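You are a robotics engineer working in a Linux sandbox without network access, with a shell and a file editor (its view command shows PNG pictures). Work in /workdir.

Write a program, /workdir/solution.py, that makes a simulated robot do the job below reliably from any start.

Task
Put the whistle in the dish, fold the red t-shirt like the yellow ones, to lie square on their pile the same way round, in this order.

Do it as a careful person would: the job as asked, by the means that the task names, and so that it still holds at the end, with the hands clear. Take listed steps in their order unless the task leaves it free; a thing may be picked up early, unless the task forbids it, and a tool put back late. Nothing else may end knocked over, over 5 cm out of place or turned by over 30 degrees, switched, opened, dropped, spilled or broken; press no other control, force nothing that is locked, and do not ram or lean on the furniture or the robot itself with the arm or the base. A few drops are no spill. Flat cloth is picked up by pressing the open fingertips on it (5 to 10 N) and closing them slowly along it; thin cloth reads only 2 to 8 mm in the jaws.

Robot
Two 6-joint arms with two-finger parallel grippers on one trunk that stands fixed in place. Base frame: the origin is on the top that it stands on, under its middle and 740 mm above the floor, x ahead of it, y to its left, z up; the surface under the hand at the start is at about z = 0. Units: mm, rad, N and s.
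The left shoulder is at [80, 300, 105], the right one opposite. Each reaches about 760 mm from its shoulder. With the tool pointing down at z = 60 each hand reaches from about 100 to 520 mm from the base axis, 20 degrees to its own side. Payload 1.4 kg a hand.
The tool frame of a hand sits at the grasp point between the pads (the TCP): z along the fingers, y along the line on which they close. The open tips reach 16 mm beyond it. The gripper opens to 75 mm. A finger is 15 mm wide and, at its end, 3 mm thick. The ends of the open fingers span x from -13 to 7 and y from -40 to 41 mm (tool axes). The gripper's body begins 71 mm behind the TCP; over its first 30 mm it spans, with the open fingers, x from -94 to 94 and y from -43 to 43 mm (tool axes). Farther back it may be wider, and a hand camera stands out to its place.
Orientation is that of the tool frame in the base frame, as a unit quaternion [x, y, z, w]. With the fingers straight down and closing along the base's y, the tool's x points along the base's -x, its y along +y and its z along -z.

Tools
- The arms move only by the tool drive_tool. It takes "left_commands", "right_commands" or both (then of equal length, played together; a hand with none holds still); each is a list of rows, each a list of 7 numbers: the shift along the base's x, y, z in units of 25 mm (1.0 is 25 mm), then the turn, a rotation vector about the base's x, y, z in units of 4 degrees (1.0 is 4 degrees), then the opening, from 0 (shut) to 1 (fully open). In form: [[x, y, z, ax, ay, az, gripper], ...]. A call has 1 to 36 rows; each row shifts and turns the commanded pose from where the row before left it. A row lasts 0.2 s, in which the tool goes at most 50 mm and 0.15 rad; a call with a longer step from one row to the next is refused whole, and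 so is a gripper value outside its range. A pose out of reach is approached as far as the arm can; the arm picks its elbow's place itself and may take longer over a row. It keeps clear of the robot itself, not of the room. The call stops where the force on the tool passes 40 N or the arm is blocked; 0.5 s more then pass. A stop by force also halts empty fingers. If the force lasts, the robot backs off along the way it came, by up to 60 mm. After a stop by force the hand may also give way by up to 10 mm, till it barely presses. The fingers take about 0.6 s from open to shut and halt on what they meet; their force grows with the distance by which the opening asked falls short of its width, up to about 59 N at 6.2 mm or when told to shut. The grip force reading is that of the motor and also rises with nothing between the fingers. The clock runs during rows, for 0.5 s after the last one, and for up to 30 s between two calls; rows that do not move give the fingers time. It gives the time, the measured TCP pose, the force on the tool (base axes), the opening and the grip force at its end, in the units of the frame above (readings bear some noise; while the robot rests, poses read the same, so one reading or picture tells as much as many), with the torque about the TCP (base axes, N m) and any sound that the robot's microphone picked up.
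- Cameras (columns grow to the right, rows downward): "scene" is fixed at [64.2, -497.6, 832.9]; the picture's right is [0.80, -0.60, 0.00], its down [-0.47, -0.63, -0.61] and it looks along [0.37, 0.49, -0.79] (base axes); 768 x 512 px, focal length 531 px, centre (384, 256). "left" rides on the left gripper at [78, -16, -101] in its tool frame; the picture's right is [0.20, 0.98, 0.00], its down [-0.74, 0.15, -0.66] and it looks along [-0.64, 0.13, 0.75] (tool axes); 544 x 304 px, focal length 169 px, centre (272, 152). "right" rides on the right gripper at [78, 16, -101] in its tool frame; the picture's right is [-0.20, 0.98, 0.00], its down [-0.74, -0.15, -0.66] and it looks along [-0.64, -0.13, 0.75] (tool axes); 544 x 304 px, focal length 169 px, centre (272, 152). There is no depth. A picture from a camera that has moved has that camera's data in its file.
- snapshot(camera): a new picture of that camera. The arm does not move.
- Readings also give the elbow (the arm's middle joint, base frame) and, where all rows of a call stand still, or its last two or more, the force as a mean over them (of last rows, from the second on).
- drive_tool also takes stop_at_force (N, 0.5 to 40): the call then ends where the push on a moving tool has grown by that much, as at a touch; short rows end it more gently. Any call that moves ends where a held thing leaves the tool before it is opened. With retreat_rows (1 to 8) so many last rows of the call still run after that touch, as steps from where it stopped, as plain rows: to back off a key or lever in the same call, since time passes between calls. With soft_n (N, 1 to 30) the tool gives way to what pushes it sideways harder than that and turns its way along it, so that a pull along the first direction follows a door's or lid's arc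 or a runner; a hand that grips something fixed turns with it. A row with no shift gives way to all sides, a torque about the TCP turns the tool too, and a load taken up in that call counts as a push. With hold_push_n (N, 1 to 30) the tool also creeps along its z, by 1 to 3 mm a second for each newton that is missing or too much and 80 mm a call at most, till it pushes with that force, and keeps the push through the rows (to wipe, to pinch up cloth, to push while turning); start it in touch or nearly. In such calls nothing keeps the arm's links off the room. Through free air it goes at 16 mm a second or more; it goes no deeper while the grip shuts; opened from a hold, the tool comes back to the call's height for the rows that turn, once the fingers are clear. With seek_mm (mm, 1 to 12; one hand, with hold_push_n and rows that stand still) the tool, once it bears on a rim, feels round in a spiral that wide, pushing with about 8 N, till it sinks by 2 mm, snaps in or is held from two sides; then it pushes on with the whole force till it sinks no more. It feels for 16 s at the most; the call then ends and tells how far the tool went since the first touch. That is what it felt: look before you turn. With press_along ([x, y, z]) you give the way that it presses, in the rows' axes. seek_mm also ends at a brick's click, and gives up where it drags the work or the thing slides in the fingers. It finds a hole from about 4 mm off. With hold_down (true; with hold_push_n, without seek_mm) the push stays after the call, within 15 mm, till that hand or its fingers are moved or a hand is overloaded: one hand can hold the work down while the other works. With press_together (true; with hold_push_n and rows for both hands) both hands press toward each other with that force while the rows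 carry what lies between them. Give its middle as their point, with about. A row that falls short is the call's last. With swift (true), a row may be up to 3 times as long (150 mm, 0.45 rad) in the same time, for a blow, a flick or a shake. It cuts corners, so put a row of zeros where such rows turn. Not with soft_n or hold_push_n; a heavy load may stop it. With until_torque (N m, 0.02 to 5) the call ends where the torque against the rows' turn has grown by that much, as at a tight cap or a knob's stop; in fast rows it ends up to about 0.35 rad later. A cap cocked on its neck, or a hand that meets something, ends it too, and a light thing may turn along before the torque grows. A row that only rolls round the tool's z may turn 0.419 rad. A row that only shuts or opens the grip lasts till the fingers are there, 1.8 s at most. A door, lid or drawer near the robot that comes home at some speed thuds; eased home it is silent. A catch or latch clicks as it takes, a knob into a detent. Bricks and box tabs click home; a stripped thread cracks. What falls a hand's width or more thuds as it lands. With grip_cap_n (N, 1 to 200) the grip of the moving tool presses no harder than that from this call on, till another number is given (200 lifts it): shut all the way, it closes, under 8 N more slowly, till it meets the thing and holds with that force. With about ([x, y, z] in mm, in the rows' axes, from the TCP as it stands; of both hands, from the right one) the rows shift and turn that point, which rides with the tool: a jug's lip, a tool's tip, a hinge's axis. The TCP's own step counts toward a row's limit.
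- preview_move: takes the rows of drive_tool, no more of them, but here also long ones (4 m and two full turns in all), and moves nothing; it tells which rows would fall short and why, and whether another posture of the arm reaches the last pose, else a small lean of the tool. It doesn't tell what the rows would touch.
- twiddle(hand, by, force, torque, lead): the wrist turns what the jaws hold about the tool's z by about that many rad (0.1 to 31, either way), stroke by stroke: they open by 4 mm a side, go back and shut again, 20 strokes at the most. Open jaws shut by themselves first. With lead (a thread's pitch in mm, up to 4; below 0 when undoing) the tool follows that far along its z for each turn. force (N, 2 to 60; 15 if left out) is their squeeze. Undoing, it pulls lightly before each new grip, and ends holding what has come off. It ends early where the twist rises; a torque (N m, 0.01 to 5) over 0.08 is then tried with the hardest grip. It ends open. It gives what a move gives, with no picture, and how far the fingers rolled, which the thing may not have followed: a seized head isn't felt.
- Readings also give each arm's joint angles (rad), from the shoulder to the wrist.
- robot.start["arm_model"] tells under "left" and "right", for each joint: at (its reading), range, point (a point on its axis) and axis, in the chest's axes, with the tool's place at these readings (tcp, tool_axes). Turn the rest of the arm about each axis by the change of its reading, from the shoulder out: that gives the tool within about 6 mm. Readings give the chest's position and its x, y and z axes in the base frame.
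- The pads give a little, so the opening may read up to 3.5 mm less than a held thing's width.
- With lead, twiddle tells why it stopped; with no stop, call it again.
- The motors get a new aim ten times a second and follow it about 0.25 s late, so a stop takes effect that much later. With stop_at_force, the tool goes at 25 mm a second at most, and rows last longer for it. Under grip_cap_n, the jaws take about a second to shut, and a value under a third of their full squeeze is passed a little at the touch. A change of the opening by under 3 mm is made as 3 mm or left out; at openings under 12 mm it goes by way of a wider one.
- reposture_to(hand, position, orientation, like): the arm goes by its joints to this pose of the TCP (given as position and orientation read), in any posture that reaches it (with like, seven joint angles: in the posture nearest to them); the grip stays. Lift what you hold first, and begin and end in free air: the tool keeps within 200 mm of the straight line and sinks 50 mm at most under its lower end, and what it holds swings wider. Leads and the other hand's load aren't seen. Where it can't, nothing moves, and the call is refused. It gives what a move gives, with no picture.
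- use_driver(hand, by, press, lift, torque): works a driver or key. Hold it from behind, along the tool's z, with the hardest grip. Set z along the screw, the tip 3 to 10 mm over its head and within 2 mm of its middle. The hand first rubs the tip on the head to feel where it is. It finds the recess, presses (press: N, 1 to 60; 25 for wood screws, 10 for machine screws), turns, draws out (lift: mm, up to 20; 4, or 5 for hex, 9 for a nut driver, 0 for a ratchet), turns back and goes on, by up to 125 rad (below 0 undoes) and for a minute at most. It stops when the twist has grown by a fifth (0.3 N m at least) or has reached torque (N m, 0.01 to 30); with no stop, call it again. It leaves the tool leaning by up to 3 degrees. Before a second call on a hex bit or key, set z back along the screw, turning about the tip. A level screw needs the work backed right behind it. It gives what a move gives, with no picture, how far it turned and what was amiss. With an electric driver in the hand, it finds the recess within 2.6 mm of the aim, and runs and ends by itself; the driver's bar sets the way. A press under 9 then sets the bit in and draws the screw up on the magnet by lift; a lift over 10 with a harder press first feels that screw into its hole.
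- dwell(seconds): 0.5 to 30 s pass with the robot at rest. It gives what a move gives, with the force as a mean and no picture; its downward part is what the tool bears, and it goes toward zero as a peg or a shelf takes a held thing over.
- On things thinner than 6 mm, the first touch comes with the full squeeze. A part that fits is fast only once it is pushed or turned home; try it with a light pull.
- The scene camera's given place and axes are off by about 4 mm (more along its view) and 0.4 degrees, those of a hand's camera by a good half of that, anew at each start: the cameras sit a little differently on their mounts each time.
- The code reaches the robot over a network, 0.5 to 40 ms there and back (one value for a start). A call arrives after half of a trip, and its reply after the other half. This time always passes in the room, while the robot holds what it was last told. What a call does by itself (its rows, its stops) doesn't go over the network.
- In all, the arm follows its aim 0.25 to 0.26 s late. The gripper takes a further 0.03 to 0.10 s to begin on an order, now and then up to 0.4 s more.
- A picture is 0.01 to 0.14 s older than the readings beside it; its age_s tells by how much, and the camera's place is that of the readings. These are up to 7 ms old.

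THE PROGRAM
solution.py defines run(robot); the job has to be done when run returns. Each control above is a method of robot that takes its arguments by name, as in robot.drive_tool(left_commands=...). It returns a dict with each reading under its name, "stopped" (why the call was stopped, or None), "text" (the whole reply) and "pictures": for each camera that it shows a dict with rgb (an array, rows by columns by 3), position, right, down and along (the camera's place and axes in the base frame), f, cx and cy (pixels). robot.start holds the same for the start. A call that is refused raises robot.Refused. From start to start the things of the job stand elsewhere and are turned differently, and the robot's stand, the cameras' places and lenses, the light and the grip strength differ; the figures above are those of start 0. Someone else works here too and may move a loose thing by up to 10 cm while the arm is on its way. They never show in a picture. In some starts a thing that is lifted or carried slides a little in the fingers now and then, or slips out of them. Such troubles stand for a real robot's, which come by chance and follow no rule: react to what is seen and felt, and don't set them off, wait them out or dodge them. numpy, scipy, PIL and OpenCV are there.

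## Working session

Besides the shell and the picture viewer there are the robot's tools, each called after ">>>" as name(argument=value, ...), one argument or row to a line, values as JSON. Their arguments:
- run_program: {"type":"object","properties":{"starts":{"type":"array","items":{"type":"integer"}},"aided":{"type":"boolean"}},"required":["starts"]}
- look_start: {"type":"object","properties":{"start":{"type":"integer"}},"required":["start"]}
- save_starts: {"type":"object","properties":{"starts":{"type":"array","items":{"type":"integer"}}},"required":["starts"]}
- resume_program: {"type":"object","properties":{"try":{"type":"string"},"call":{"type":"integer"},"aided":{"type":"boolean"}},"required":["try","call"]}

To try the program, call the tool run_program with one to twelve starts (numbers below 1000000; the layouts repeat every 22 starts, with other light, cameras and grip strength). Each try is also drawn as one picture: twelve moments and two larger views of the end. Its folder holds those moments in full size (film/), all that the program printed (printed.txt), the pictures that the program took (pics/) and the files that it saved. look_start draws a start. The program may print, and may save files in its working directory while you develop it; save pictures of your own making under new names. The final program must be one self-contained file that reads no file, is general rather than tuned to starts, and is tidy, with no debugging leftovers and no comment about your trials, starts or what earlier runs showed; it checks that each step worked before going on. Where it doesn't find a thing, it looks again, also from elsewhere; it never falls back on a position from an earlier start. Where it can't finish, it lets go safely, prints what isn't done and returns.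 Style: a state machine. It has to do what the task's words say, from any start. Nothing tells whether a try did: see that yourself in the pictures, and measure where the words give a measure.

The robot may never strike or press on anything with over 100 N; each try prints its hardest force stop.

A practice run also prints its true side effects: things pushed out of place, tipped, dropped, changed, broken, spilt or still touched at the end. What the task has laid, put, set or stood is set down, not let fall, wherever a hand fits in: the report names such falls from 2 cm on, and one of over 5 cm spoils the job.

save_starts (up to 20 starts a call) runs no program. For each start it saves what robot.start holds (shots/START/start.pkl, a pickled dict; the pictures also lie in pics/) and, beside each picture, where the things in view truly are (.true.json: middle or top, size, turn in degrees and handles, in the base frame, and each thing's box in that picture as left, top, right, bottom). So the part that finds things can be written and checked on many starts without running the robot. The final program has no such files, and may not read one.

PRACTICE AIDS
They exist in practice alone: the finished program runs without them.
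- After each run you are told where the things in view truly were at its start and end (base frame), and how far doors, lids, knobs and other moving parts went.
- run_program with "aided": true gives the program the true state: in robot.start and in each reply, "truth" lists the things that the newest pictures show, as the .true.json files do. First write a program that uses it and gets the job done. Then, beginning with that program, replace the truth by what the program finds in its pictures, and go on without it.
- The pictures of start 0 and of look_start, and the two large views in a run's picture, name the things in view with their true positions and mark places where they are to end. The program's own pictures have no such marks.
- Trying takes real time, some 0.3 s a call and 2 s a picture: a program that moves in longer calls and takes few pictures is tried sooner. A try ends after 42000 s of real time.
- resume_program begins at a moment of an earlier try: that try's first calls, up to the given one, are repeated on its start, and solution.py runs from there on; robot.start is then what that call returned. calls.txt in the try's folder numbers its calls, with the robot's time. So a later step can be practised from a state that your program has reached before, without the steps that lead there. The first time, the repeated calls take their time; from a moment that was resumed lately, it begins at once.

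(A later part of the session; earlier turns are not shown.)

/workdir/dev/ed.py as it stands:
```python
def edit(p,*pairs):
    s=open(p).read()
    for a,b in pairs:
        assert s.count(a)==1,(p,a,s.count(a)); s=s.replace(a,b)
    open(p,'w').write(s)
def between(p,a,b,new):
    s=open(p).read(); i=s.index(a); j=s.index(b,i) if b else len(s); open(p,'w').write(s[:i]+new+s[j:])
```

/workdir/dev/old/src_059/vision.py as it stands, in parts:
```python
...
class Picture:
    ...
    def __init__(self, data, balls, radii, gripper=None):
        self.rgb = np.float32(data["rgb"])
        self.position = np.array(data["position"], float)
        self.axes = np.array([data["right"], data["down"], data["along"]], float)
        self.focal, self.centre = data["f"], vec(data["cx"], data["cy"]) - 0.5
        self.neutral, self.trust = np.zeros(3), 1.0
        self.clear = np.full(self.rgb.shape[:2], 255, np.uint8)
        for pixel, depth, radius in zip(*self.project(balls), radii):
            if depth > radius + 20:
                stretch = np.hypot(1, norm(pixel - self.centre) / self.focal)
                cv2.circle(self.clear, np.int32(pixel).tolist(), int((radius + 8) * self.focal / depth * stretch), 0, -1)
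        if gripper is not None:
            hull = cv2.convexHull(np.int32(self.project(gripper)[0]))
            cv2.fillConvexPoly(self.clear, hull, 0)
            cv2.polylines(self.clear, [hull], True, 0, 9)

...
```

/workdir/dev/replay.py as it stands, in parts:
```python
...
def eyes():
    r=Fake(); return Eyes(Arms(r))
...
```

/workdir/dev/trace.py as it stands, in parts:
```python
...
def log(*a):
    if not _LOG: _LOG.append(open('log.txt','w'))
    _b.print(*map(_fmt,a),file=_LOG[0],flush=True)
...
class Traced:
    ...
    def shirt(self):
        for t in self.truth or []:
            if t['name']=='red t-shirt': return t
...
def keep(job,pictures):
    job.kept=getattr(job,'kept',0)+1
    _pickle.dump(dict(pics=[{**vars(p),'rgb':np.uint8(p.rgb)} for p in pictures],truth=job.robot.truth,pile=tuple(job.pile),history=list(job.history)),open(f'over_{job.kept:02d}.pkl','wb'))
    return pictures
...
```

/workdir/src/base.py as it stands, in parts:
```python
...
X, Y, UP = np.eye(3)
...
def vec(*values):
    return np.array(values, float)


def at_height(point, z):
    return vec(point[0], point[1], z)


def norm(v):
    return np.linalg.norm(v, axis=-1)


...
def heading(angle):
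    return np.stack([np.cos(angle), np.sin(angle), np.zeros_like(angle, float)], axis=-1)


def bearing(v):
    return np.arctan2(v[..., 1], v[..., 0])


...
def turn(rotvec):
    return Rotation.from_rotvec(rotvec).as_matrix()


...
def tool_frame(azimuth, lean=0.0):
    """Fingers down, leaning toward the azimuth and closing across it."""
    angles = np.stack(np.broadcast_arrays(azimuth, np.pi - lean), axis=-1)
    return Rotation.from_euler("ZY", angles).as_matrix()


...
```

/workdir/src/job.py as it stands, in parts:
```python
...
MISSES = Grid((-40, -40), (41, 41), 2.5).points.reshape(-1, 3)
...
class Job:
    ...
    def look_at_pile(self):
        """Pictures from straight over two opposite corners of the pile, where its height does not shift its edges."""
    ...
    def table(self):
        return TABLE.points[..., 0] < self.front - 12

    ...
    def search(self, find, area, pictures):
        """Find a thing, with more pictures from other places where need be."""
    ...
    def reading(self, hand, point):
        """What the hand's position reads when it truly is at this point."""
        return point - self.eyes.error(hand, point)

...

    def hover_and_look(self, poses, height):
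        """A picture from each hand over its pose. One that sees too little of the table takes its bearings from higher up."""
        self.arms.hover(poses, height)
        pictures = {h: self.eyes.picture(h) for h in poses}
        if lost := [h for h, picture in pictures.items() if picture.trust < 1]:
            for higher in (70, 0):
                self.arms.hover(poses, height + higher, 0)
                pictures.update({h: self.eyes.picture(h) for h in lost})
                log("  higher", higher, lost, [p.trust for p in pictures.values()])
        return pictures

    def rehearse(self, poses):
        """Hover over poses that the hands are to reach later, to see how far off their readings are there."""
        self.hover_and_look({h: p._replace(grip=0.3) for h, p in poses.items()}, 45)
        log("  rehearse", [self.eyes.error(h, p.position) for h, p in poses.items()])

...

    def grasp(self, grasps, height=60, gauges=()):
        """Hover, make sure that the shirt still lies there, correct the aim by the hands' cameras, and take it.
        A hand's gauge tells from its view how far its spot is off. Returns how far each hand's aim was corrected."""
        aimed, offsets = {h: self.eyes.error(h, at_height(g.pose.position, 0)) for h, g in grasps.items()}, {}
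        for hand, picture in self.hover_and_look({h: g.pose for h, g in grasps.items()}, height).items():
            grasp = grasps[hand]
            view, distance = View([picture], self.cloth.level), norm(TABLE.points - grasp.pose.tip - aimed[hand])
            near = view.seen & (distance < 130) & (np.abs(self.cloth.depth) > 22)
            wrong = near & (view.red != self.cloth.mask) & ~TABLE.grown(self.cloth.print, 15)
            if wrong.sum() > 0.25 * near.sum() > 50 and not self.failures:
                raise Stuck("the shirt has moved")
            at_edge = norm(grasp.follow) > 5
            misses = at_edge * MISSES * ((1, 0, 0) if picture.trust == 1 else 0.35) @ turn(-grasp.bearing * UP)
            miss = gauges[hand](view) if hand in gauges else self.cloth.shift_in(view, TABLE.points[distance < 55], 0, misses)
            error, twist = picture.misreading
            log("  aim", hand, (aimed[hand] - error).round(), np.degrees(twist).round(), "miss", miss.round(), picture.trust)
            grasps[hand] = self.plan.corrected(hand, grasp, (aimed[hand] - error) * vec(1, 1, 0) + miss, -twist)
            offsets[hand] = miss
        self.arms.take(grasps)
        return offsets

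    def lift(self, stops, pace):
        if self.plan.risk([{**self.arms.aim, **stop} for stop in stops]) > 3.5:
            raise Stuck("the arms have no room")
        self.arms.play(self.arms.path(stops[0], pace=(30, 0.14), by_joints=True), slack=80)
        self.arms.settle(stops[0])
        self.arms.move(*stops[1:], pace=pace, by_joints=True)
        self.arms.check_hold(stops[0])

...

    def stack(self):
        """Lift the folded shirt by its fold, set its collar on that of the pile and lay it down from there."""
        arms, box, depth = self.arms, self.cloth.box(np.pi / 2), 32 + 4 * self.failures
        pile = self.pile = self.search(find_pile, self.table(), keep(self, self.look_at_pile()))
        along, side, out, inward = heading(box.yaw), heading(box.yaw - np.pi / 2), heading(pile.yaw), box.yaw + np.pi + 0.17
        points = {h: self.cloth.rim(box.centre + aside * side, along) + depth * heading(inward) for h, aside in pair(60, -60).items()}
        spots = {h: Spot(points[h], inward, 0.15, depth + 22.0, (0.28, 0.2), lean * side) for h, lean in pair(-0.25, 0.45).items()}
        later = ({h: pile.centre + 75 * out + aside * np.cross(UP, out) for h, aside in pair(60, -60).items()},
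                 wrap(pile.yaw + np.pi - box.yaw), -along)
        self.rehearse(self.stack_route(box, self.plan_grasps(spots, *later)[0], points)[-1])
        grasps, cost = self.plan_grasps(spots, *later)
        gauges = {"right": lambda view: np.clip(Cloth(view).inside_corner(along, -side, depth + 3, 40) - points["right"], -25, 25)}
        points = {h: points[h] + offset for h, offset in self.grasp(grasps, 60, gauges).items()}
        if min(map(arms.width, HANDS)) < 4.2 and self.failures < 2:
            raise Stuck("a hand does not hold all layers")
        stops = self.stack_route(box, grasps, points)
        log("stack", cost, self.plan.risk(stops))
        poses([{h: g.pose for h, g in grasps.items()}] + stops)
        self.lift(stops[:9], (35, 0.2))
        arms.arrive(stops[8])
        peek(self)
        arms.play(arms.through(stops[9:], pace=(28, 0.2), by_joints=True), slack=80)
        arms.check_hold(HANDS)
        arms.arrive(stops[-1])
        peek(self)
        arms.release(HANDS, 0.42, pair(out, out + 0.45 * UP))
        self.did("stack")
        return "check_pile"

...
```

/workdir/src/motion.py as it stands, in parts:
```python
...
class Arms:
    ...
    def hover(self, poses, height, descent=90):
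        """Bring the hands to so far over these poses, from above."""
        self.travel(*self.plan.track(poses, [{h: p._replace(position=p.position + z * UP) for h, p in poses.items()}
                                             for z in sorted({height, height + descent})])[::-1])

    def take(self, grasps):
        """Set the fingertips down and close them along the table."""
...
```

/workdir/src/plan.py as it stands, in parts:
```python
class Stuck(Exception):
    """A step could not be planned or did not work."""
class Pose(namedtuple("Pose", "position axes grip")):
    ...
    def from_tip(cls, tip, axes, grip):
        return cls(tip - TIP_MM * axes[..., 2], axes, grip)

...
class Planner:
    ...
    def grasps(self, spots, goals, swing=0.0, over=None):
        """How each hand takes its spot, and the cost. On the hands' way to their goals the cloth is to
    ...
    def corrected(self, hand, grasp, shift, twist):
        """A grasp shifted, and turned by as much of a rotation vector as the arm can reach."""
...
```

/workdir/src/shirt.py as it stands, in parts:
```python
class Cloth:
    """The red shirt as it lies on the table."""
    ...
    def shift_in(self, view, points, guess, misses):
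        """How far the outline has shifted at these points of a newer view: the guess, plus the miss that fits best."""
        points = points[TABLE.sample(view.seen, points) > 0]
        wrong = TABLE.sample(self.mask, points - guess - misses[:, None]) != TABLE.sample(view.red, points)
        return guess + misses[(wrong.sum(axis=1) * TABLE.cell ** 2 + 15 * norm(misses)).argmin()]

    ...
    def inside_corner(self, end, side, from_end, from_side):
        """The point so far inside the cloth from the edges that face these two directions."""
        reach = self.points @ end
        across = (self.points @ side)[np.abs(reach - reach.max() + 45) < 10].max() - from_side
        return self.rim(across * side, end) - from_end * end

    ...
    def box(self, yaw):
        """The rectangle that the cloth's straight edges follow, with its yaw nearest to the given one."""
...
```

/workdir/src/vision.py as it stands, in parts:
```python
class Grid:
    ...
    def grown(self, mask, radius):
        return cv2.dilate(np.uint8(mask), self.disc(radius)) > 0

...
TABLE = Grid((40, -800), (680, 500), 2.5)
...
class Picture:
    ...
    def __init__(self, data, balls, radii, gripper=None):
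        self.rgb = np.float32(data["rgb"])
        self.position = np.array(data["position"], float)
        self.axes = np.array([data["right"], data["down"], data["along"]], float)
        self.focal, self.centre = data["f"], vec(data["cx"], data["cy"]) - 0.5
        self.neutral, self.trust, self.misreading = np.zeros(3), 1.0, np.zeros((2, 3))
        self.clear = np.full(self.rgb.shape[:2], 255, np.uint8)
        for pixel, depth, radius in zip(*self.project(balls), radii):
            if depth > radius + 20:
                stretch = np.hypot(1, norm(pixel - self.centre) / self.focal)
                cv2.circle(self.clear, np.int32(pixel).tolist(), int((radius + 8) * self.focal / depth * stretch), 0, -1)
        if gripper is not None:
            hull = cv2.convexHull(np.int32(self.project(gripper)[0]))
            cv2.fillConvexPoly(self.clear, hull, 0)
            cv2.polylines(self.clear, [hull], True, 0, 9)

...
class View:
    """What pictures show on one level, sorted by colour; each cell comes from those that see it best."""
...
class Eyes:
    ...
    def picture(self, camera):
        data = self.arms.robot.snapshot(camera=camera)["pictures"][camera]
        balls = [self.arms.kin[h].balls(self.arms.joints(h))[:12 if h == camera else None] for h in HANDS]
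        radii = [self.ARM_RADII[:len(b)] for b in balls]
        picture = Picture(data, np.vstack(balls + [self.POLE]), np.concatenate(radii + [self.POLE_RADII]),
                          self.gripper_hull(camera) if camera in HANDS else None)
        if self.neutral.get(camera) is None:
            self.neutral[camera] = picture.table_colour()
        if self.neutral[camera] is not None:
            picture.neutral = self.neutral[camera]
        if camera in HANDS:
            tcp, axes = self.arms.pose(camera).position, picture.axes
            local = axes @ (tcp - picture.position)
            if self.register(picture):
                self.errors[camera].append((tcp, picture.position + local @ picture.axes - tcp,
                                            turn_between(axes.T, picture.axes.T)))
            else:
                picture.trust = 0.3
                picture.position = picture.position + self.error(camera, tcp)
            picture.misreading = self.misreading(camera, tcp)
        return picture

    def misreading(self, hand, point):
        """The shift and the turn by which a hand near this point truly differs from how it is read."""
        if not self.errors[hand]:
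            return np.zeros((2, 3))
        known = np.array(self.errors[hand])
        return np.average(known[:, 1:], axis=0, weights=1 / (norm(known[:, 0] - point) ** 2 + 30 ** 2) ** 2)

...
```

```bash
cd /workdir; cat dev/ed.py dev/mk.sh dev/trace.py; cat dev/mock.py
```

```text
def edit(p,*pairs):
    s=open(p).read()
    for a,b in pairs:
        assert s.count(a)==1,(p,a,s.count(a)); s=s.replace(a,b)
    open(p,'w').write(s)
def between(p,a,b,new):
    s=open(p).read(); i=s.index(a); j=s.index(b,i) if b else len(s); open(p,'w').write(s[:i]+new+s[j:])
#!/bin/bash
cd /workdir; cat src/base.py src/plan.py src/motion.py src/vision.py src/things.py src/shirt.py src/job.py dev/armmodel.py dev/trace.py "$@" > solution.py

# ---- development only: logs every call and saves the readings with each picture
import time as _time, builtins as _b, json as _json, pickle as _pickle
_LOG=[]
def log(*a):
    if not _LOG: _LOG.append(open('log.txt','w'))
    _b.print(*map(_fmt,a),file=_LOG[0],flush=True)
def _fmt(v):
    if isinstance(v,Block): return f"<{v.centre[0]:.0f},{v.centre[1]:.0f} {np.degrees(v.yaw):.0f}d {2*v.half[0]:.0f}x{2*v.half[1]:.0f}>"
    if isinstance(v,dict): return '{'+' '.join(f'{k}:{_fmt(x)}' for k,x in v.items())+'}'
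    if isinstance(v,(list,tuple,np.ndarray)): return '['+','.join(_fmt(x) for x in v)+']'
    if isinstance(v,(float,np.floating)): return f'{v:.0f}' if abs(v)>=20 or np.isinf(v) or v==round(v) else f'{v:.2f}'
    return str(v)
class Traced:
    def __init__(self,robot):
        self.r=robot; self.start=dict(robot.start); self.Refused=robot.Refused; self.w0=_time.time(); self.n=0; self.shots=0
        if 'left_position' not in self.start: self.start.update(robot.dwell(seconds=0.5))
        self.start.setdefault('arm_model',ARM_MODEL); self.last=self.start; self.truth=self.start.get('truth')
    def __getattr__(self,name):
        def call(**k):
            r=getattr(self.r,name)(**k); self.n+=1
            if r.get('truth'): self.truth=r['truth']
            if name=='preview_move':
                if 'short' in r['text']: log('   preview:',r['text'].replace('\n',' / ')[:200])
            elif name=='snapshot':
                self.shots+=1
                _json.dump({k_:v for k_,v in self.last.items() if k_ not in ('pictures','text','arm_model','truth')}|{'truth':self.truth,'camera':k['camera']},open(f'state_{self.shots:03d}.json','w'))
                s=self.shirt()
                log(f"[{self.n}] snap {self.shots} {k['camera']}",{a:s[a] for a in ('own_corners','neck','lies_open','top_z') if a in s} if s and k['camera']=='scene' else '')
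            else:
                self.last=r; hs=[h for h in HANDS if h+'_commands' in k] or HANDS
                extra=[l[:160] for l in r['text'].split('\n') if not l.startswith(('left_','right_','time','chest')) and 'joints allow' not in l]
                log(f"[{self.n}] w{_time.time()-self.w0:.0f} t{r['time']}",*[f"| {h[0]} {np.round(r[h+'_position']).astype(int).tolist()} F{np.round(r[h+'_force']).astype(int).tolist()} w{r[h+'_gripper_width']} g{r[h+'_grip_force']:.0f}" for h in hs],r['stopped'] or '',*extra)
            return r
        return call
    def shirt(self):
        for t in self.truth or []:
            if t['name']=='red t-shirt': return t
MOST_SECONDS=6800; FIRST_DEMAND=0
def variant(job):
    return ''
def peek(job):
    log('PEEK',job.robot.shots+1)
    n=job.robot.shots+1; P={c:job.robot.snapshot(camera=c)['pictures'][c] for c in ('scene',)+HANDS}
    for p in P.values(): p['rgb']=cv2.imencode('.jpg',np.uint8(p['rgb']),[1,97])[1]
    _pickle.dump(dict(pics=P,pile=tuple(job.pile),neutral=job.eyes.neutral,readings={k:v for k,v in job.arms.readings.items() if k.startswith(HANDS)}),open(f'peek_{n:03d}.pkl','wb'))
def keep(job,pictures):
    job.kept=getattr(job,'kept',0)+1
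    _pickle.dump(dict(pics=[{**vars(p),'rgb':np.uint8(p.rgb)} for p in pictures],truth=job.robot.truth,pile=tuple(job.pile),history=list(job.history)),open(f'over_{job.kept:02d}.pkl','wb'))
    return pictures
def dump(job,pictures,z=6,choosy=3):
    C,Q=(np.array(a) for a in zip(*(p.flatten(TABLE,z) for p in pictures))); W=(Q/(Q.max(0)+1e-9))[...,None]**choosy
    c=(C*W).sum(0)/(W.sum(0)+1e-12); im=np.uint8(np.clip(np.exp(c)*125-8,0,255)*(Q.max(0)>0)[...,None])
    job.dumps=getattr(job,'dumps',0)+1; f=job.fit; s=job.robot.shirt()
    _pickle.dump(dict(im=im,colours=np.float16(c),quality=np.float16(Q.max(0)),history=list(job.history),failures=job.failures,truth=job.robot.truth,call=job.robot.n,
        outline=f.place(f.shape.outline),matched=f.matched,score=f.score,shape=f.shape.name,pile=tuple(job.pile),dish=tuple(job.dish),front=job.front,errors=job.eyes.errors,grain=np.float16(job.eyes.grain),weight=job.eyes.weight>0),open(f'look_{job.dumps:02d}.pkl','wb'))
    log('LOOK',job.dumps,'call',job.robot.n,job.history[-1:],f'{f.shape.name} {f.score:.2f} area {job.cloth.area:.0f} print {job.cloth.print.sum()*6.25:.0f} hidden {job.cloth.hidden:.2f} trust',[p.trust for p in pictures])

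def poses(stops):
    for st in stops: log('     ',*[f"{h[0]} {_fmt(p.tip.round())} z{_fmt(p.axes[:,2].round(1))} y{_fmt(p.axes[:,1].round(1))}" for h,p in st.items()])
def where():
    import traceback,sys
    tb=sys.exc_info()[2]; names=[f.name for f in traceback.extract_tb(tb)][2:]
    while tb.tb_next: tb=tb.tb_next
    v=tb.tb_frame.f_locals
    return '@'+'>'.join(n for n in names if n[0]!='<')+(f" {v['hand']} {_fmt(np.reshape(v['positions'],(-1,3))[0])} {_fmt(v['axes'][0].T.round(1))}" if 'positions' in v else '')
"""Kinematics-only stand-in for the robot with a flat picture world, to catch errors before a slow run."""
import pickle, json, sys, numpy as np, importlib.util, os, cv2, glob, time
from scipy.spatial.transform import Rotation
sys.path[:0]=['/workdir/src','/workdir/dev']
from base import Kinematics, vec, gap
from armmodel import ARM_MODEL
from util import load_pic
KIN={h:Kinematics(h,ARM_MODEL[h]) for h in ('left','right')}
CAM={'left':(vec(78,-16,-100.3),vec(.203,.979,0),vec(-.643,.133,.754)),'right':(vec(77.7,14.8,-100.5),vec(-.203,.979,0),vec(-.643,-.133,.754))}
def H(c,z): 
    K=np.array([[c['f'],0,c['cx']-.5],[0,c['f'],c['cy']-.5],[0,0,1]]); R=np.array([c['right'],c['down'],c['along']])
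    return K@R@np.array([[1,0,0],[0,1,0],[0,0,z]]-np.outer(c['position'],[0,0,1]))
rng=np.random.default_rng(0); g=cv2.GaussianBlur(rng.normal(0,1,(700,400)),(0,0),2.5); TEX=np.uint8(np.dstack([125+g/g.std()*5]*3)); FRONT=float(os.environ.get('FRONT',570))
TEX[:,int((FRONT+100)/2):]=(170,120,80); TM=np.array([[2,0,-100],[0,2,-850],[0,0,1.]])
RED,WHITE,YEL=(170,55,45),(215,205,195),(190,150,40)
def rect(x,y,a,b,yaw=0): 
    c,s=np.cos(yaw),np.sin(yaw); return np.array([(a,b),(-a,b),(-a,-b),(a,-b)])/2@np.array([[c,s],[-s,c]])+(x,y)
def render(c,things,size):
    im=cv2.warpPerspective(TEX,H(c,0)@TM,size,borderValue=(150,100,70))
    for poly,z,col in things:
        uv=H(c,z)@np.c_[poly,np.ones(len(poly))].T
        if uv[2].min()>5: cv2.fillPoly(im,[np.int32((uv[:2]/uv[2]).T*16)],col,cv2.LINE_AA,4)
        else:
            m=np.zeros((700,400),np.uint8); cv2.fillPoly(m,[np.int32((poly-(-100,-850))/2)],255); m=cv2.warpPerspective(m,H(c,z)@TM,size); im[m>127]=col
    return im
PX,PY=eval(os.environ.get('PILE','285,209'))
class Refused(Exception): pass
class Mock:
    Refused=Refused
    def __init__(s,m):
        s.start=pickle.load(open(f'/workdir/shots/4/start.pkl','rb')); s.start['truth']=None; s.start['time']=10.*int(os.environ.get('STEP',0))
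        s.r={k:v for k,v in s.start.items()}; s.pre={}; s.k=int(os.environ.get('STEP',0)); s.held=False; s.cam=load_pic('/workdir/shots/0/pics/000_scene.png')
        y=min(PY-88-45,60)-30; yf=min(y,PY-94-98); xs=np.interp(yf,(-45,30),(0,50))
        S=lambda sh,x,y:(sh.corners[:,:2]+(x,y),5,RED); pr=lambda x,y,z=5:(rect(x,y,70,70),z,WHITE)
        heap=[(rect(390,-380,170,170,.5),5,RED)]
        s.seq=[heap,heap,[(rect(330,y-400,120,330,.1),5,RED)],[(np.array([(330,y),(270,y-200),(330,y-470),(390,y-200)])-(0,110),5,RED)],[S(m.HEM_RIGHT,130,y-470)],[S(m.BY_SLEEVES,130,y-225),pr(220,y-225)],
               [S(m.HEM_LEFT,130,y+15)],[S(m.SIDEWAYS,245,y+20)],[S(m.SIDEWAYS,245,y+20),pr(245,y-250)],[(np.maximum(m.SIDEWAYS.corners[:,:2],(-92,-999))+(245+xs,yf+24),5,RED)],
               [(rect(225+xs,yf+16-213,164,425,-.05),5,RED)],[(rect(255+xs*.7,min(PY-94-82,20)-104,178,222,-.06),5,RED)],[(rect(PX,PY,222,185),58,RED),pr(PX+40,PY,58)]]
    def drive_tool(s,left_commands=None,right_commands=None,swift=False,**kw):
        r=dict(s.r); QS={h:[KIN[h].from_readings(r[h+'_joint angles'])] for h in KIN}; s.n=getattr(s,'n',0)+1
        if left_commands and right_commands: assert len(left_commands)==len(right_commands)
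        for h,rows in (('left',left_commands),('right',right_commands)):
            if not rows: continue
            assert 1<=len(rows)<=36
            p=np.array(r[h+'_position'],float); R=Rotation.from_quat(r[h+'_orientation'])
            p[2]-=s.pre.pop(h,0)
            if kw.get('hold_push_n'): s.pre[h]=12 if kw['hold_push_n']>4 else 6
            for row in rows:
                d=np.array(row[:3])*25; rv=np.radians(np.array(row[3:6])*4); f=3 if swift else 1
                assert np.linalg.norm(d)<=50*f and np.linalg.norm(rv)<=.15*f and 0<=row[6]<=1,(d,rv)
                p=p+d; R=Rotation.from_rotvec(rv)*R
                q,mg=KIN[h].inverse(p,R.as_matrix())
                QS[h].append(q)
                if mg<0 and (q[2]<.45 or np.delete(np.minimum(q-KIN[h].low,KIN[h].high-q),2).min()<0): print('MOCK unreachable',h,p.round(),q.round(2))
            q=q.copy(); q[[0,4,5]]*=KIN[h].sign; q[4]+=np.pi/2; r[h+'_joint angles']=list(np.insert(q,2,0))
            r[h+'_position']=list(map(float,p.round(1))); r[h+'_orientation']=list(map(float,R.as_quat())); r[h+'_gripper_width']=max(17 if s.k==0 else 4,75*row[6]); r[h+'_grip_force']=15 if row[6]==0 else 0
        BL={h:KIN[h].balls(np.array(QS[h])) for h in KIN}; RR=Kinematics.RADII; G=gap(BL['left'],RR,BL['right'],RR)
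        C=min((np.linalg.norm(np.maximum(np.abs(b[:,3:-2]-(PX,PY,0))-(114,94,50),0),axis=-1)-RR[3:-2]).min() for b in BL.values())
        S=min(gap(b[:,13:],RR[13:],b[:,:6],RR[:6]).min() for b in BL.values())
        if G.min()<22 or C<10 or S<12: print(f'MOCK step {s.k} call {s.n}: arms {G.min():.0f} (row {G.argmin()}/{len(G)-1}) pile {C:.0f} self {S:.0f}')
        held=r['left_grip_force']+r['right_grip_force']>5
        if s.held and not held: s.k=min(s.k+1,len(s.seq)-1)
        s.held=held
        r['time']=round(r['time']+.5+.2*len(rows or left_commands),1); r['pictures']={}
        r['stopped']=None; r['text']=''; s.r=r
        return s.r
    def snapshot(s,camera):
        s.n=getattr(s,'n',0)+1
        things=[(rect(PX,PY,270,220),8,(200,150,100))]+[(rect(PX,PY,216,178),z,YEL) for z in (14,30,46)]+[(rect(PX+50,PY,60,90),46,WHITE),(rect(506,265,100,70),16,(210,210,210)),
                (rect(506,265,51,19) if s.k else rect(488,130,51,19,1),11,(230,110,40))]+s.seq[12 if s.k==11 and s.held and s.r['left_position'][1]>PY else s.k]
        if camera=='scene': c=dict(s.cam); c['rgb']=render(c,things,(768,512))
        else:
            p=np.array(s.r[camera+'_position']); R=Rotation.from_quat(s.r[camera+'_orientation']).as_matrix(); o,r,a=CAM[camera]
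            c=dict(position=p+R@o,right=R@r,down=R@np.cross(a,r),along=R@a,f=169,cx=272,cy=152); c['rgb']=render(c,things,(544,304))
        return {'stopped':None,'pictures':{camera:c}}
    def dwell(s,seconds): return s.r
    def preview_move(s,**k): return {'text':'ok'}
if __name__=='__main__':
    spec=importlib.util.spec_from_file_location('sol','/workdir/solution.py'); m=importlib.util.module_from_spec(spec); spec.loader.exec_module(m)
    os.makedirs('/tmp/mock',exist_ok=True); os.chdir('/tmp/mock')
    m.MOST_STATES=int(os.environ.get("STATES",33 if not os.environ.get("STEP") else 9)); m.run(Mock(m))
```

```bash
cd /workdir; cat > /tmp/e.py <<'E'
from ed import *
p='src/job.py'
between(p,'    def hover_and_look(','    def rehearse(','''    def hover_and_look(self, poses, height, blind=()):
        """A picture from each hand over its pose. One that sees too little of the table takes its bearings from higher up."""
        self.arms.hover(poses, height)
        pictures = {h: self.eyes.picture(h) for h in poses if h not in blind}
        if lost := [h for h, picture in pictures.items() if picture.trust < 1]:
            for higher in (70, 0):
                self.arms.hover(poses, height + higher, 0)
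                pictures.update({h: self.eyes.picture(h) for h in lost})
                log("  higher", higher, lost, [p.trust for p in pictures.values()])
        return pictures

''')
between(p,'    def grasp(self','    def lift(','''    def miss(self, picture, grasp, tip):
        """How far the shirt's edge lies from where it was thought to, in a picture from over the place for the fingertips."""
        view, distance = View([picture], self.cloth.level), norm(TABLE.points - tip)
        near = view.seen & (distance < 130) & (np.abs(self.cloth.depth) > 22)
        wrong = near & (view.red != self.cloth.mask) & ~TABLE.grown(self.cloth.print, 15)
        if wrong.sum() > 0.25 * near.sum() > 50 and not self.failures:
            raise Stuck("the shirt has moved")
        at_edge = norm(grasp.follow) > 5
        misses = at_edge * MISSES * ((1, 0, 0) if picture.trust == 1 else 0.35) @ turn(-grasp.bearing * UP)
        return self.cloth.shift_in(view, TABLE.points[distance < 55], 0, misses)

    def grasp(self, grasps, height=60, known=()):
        """Hover, correct the aim by what the hands' cameras show, or by the misses known, and take the shirt.
        Returns by how much each spot was missed."""
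        aimed, misses = {h: self.eyes.error(h, at_height(g.pose.position, 0)) for h, g in grasps.items()}, dict(known)
        for hand, picture in self.hover_and_look({h: g.pose for h, g in grasps.items()}, height, known).items():
            misses[hand] = self.miss(picture, grasps[hand], grasps[hand].pose.tip + aimed[hand])
        for hand, grasp in grasps.items():
            error, twist = self.eyes.misreading(hand, self.arms.pose(hand).position)
            log("  aim", hand, (aimed[hand] - error).round(), np.degrees(twist).round(), "miss", misses[hand].round())
            grasps[hand] = self.plan.corrected(hand, grasp, (aimed[hand] - error) * vec(1, 1, 0) + misses[hand], -twist)
        self.arms.take(grasps)
        return misses

''')
edit(p,('''    def stack(self):
''','''    def near_corner(self, point, end, side, depth):
        """The place for the right hand inside a corner of the folded shirt, as it sees it from over this point."""
        pose = Pose.from_tip(self.reading("right", point) + 25 * end - 15 * side, tool_frame(bearing(side), 0.45), 0.3)
        view = View([self.hover_and_look({"right": pose}, 75)["right"]], self.cloth.level)
        return Cloth(view, 2000).inside_corner(end, -side, depth, 40)

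    def stack(self):
'''),
('''        pile = self.pile = self.search(find_pile, self.table(), keep(self, self.look_at_pile()))
        along, side, out, inward = heading(box.yaw), heading(box.yaw - np.pi / 2), heading(pile.yaw), box.yaw + np.pi + 0.17
''','''        along, side, inward = heading(box.yaw), heading(box.yaw - np.pi / 2), box.yaw + np.pi + 0.17
'''),
('''        later = ({h: pile.centre + 75''','''        miss = np.clip(self.near_corner(points["right"], along, side, depth + 3) - points["right"], -25, 25)
        pile = self.pile = self.search(find_pile, self.table(), keep(self, self.look_at_pile()))
        out = heading(pile.yaw)
        later = ({h: pile.centre + 75'''),
('''        gauges = {"right": lambda view: np.clip(Cloth(view).inside_corner(along, -side, depth + 3, 40) - points["right"], -25, 25)}
        points = {h: points[h] + offset for h, offset in self.grasp(grasps, 60, gauges).items()}
''','''        misses = self.grasp(grasps, known={"right": miss})
        points = {h: p + misses[h] for h, p in points.items()}
'''))
p='src/vision.py'
edit(p,('''        self.neutral, self.trust, self.misreading = np.zeros(3), 1.0, np.zeros((2, 3))''','''        self.neutral, self.trust = np.zeros(3), 1.0'''),
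('''                picture.trust = 0.3
                picture.position = picture.position + self.error(camera, tcp)
            picture.misreading = self.misreading(camera, tcp)
''','''                shift, twist = self.misreading(camera, tcp)
                picture.trust, picture.axes = 0.3, axes @ turn(-twist)
                picture.position = tcp + shift - local @ picture.axes
'''))
E
PYTHONPATH=dev python3 /tmp/e.py; grep -n "misreading" src/*.py dev/*.py | cut -c1-140; cat dev/m3.sh; dev/mk.sh; time PILE=285,215 STATES=34 PYTHONDONTWRITEBYTECODE=1 python3 dev/mock.py; awk '/STATE stack/{f=1} f{print} /ON PILE/{if(f)exit}' /tmp/mock/log.txt | cut -c1-200 | head -40
```

```text
src/job.py:394:            error, twist = self.eyes.misreading(hand, self.arms.pose(hand).position)
src/vision.py:158:                shift, twist = self.misreading(camera, tcp)
src/vision.py:163:    def misreading(self, hand, point):
src/vision.py:171:        return self.misreading(hand, point)[0] * vec(1, 1, 0)
#!/bin/bash
cd /workdir; for p in ${PILES:-292,282 285,215 255,109}; do echo PILE $p; PILE=$p STEP=${STEP:-10} PYTHONDONTWRITEBYTECODE=1 python3 dev/mock.py; grep "TROUBLE\|^turn" /tmp/mock/log.txt;  grep -A18 "^stack" /tmp/mock/log.txt | sed -n "${L:-1,3p;6p;12p;18p}"; done
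Not done: the red t-shirt does not lie neatly folded on the pile.
STATE stack
[200] w28 t241.2 | r [215, 24, 89] F[0, 0, 0] w22.5 g0  
[201] snap 85 right 
[202] w28 t243.7 | l [453, 336, 348] F[0, 0, -1] w22.5 g0 | r [254, -554, 369] F[0, 0, 0] w22.5 g0  
[203] snap 86 left 
[204] w29 t245.0 | l [263, 110, 370] F[0, 0, -1] w22.5 g0 | r [254, -554, 369] F[0, 0, 0] w22.5 g0  
[205] snap 87 left 
route [[357,-7.18,0],[237,-1.57,0]] 191 <285,214 0d 222x185> [367,214,73]
[206] w30 t248.3 | l [367, 280, 133] F[0, 0, -1] w22.5 g0 | r [367, 140, 128] F[0, 0, 0] w22.5 g0  
[207] snap 88 left 
[208] snap 89 right 
  rehearse [[-0.33,-0.49,-0],[0.05,0.23,-0]]
[209] w30 t250.0 | r [220, 23, 83] F[0, 0, 0] w56.0 g0  
[210] w30 t251.7 | l [360, 25, 86] F[0, 0, -1] w56.0 g0  
[211] snap 90 left 
  aim left [-0,-0,-0] [-0,0,-0] miss [0,0,0]
  aim right [-0,0,0] [-0,-0,0] miss [5,-3,0]
[212] w30 t253.4 | l [360, 23, 26] F[0, 0, -1] w56.0 g0 | r [227, 22, 24] F[0, 0, 0] w56.0 g0  
[213] w30 t256.3 | l [362, -3, 27] F[0, 0, -1] w4 g15 | r [232, -4, 24] F[0, 0, 0] w4 g15  
TROUBLE a hand does not hold all layers @
[214] w30 t258.6 | l [369, 7, 97] F[0, 0, -1] w33.75 g0 | r [211, -4, 88] F[0, 0, 0] w33.75 g0  
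[215] w30 t259.9 | l [441, 14, 163] F[0, 0, -1] w33.75 g0 | r [206, -45, 117] F[0, 0, 0] w33.75 g0  
STATE inspect
[216] w30 t263.0 | l [388, 201, 466] F[0, 0, -1] w22.5 g0 | r [254, -554, 369] F[0, 0, 0] w22.5 g0  
[217] snap 91 scene 
[218] snap 92 left 
[219] snap 93 right 
LOOK 12 call 219 [half] hem left 0.24 area 40981 print 5075 hidden 0.00 trust [1,1,1]
STATE check_pile
[220] w32 t263.9 | l [453, 336, 348] F[0, 0, -1] w22.5 g0 | r [254, -554, 369] F[0, 0, 0] w22.5 g0  
[221] snap 94 left 
[222] w32 t265.2 | l [265, 115, 370] F[0, 0, -1] w22.5 g0 | r [254, -554, 369] F[0, 0, 0] w22.5 g0  
[223] snap 95 left 
[224] snap 96 scene 
ON PILE <285,215 -0d 221x186> <285,214 0d 222x185> 2.08 {edges:0.17 size:0.33 outline:-0.03 turn:0.00 squareness:-0.10 creases:0.00 print:0.07 collar:2.08}
real	0m32.680s
user	0m32.687s
sys	0m0.971s
```

```bash
cd /workdir; sed -i 's/max(17 if s.k==0 else 4,/max(17 if s.k==0 else 6,/' dev/mock.py; for p in 285,215 292,282 285,185 281,125 255,109; do echo PILE $p; PILE=$p STATES=20 PYTHONDONTWRITEBYTECODE=1 python3 dev/mock.py; grep "TROUBLE\|^stack\|ON PILE" /tmp/mock/log.txt | cut -c1-150|head -4; done
```

```text
PILE 285,215
Not done: the red t-shirt does not lie neatly folded on the pile.
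PILE 292,282
Not done: the red t-shirt does not lie neatly folded on the pile.
PILE 285,185
Not done: the red t-shirt does not lie neatly folded on the pile.
PILE 281,125
Not done: the red t-shirt does not lie neatly folded on the pile.
PILE 255,109
Not done: the red t-shirt does not lie neatly folded on the pile.
```

```bash
cd /workdir; for p in 285,215 292,282 285,185 281,125 255,109; do echo PILE $p; PILE=$p STATES=29 PYTHONDONTWRITEBYTECODE=1 python3 dev/mock.py; grep "TROUBLE\|^stack\|ON PILE" /tmp/mock/log.txt | cut -c1-150|head -4; done
```

```text
PILE 285,215
Not done: the red t-shirt does not lie neatly folded on the pile.
stack 0.76 0.31
ON PILE <285,215 -0d 221x186> <285,214 0d 222x185> 2.08 {edges:0.17 size:0.33 outline:-0.03 turn:0.00 squareness:-0.10 creases:0.00 print:0.07 collar:
PILE 292,282
Not done: the red t-shirt does not lie neatly folded on the pile.
stack 0.86 0.35
ON PILE <292,282 -0d 221x186> <292,281 0d 222x185> 2.08 {edges:0.17 size:0.31 outline:0.12 turn:0.02 squareness:-0.04 creases:0.00 print:0.07 collar:2
PILE 285,185
Not done: the red t-shirt does not lie neatly folded on the pile.
stack 1.80 0.24
ON PILE <285,185 -0d 221x186> <285,184 0d 222x185> 2.08 {edges:0.17 size:0.33 outline:-0.03 turn:0.00 squareness:-0.10 creases:0.00 print:0.07 collar:
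PILE 281,125
Not done: the red t-shirt does not lie neatly folded on the pile.
stack 3.65 0.06
ON PILE <281,125 0d 224x186> <281,125 0d 220x182> 2.08 {edges:0.11 size:0.23 outline:-0.03 turn:0.00 squareness:-0.10 creases:0.00 print:0.08 collar:2
PILE 255,109
Not done: the red t-shirt does not lie neatly folded on the pile.
stack 1.90 0.16
ON PILE <255,108 -0d 221x184> <255,109 0d 222x185> 2.08 {edges:0.17 size:0.29 outline:0.11 turn:0.05 squareness:-0.03 creases:0.00 print:0.06 collar:2
```

```bash
cd /workdir; dev/mk.sh; mkdir -p dev/old/src_061; cp src/*.py dev/old/src_061/; df -h /workdir | tail -1
```

```text
/dev/vda        252G   11G   71G  14% /
```

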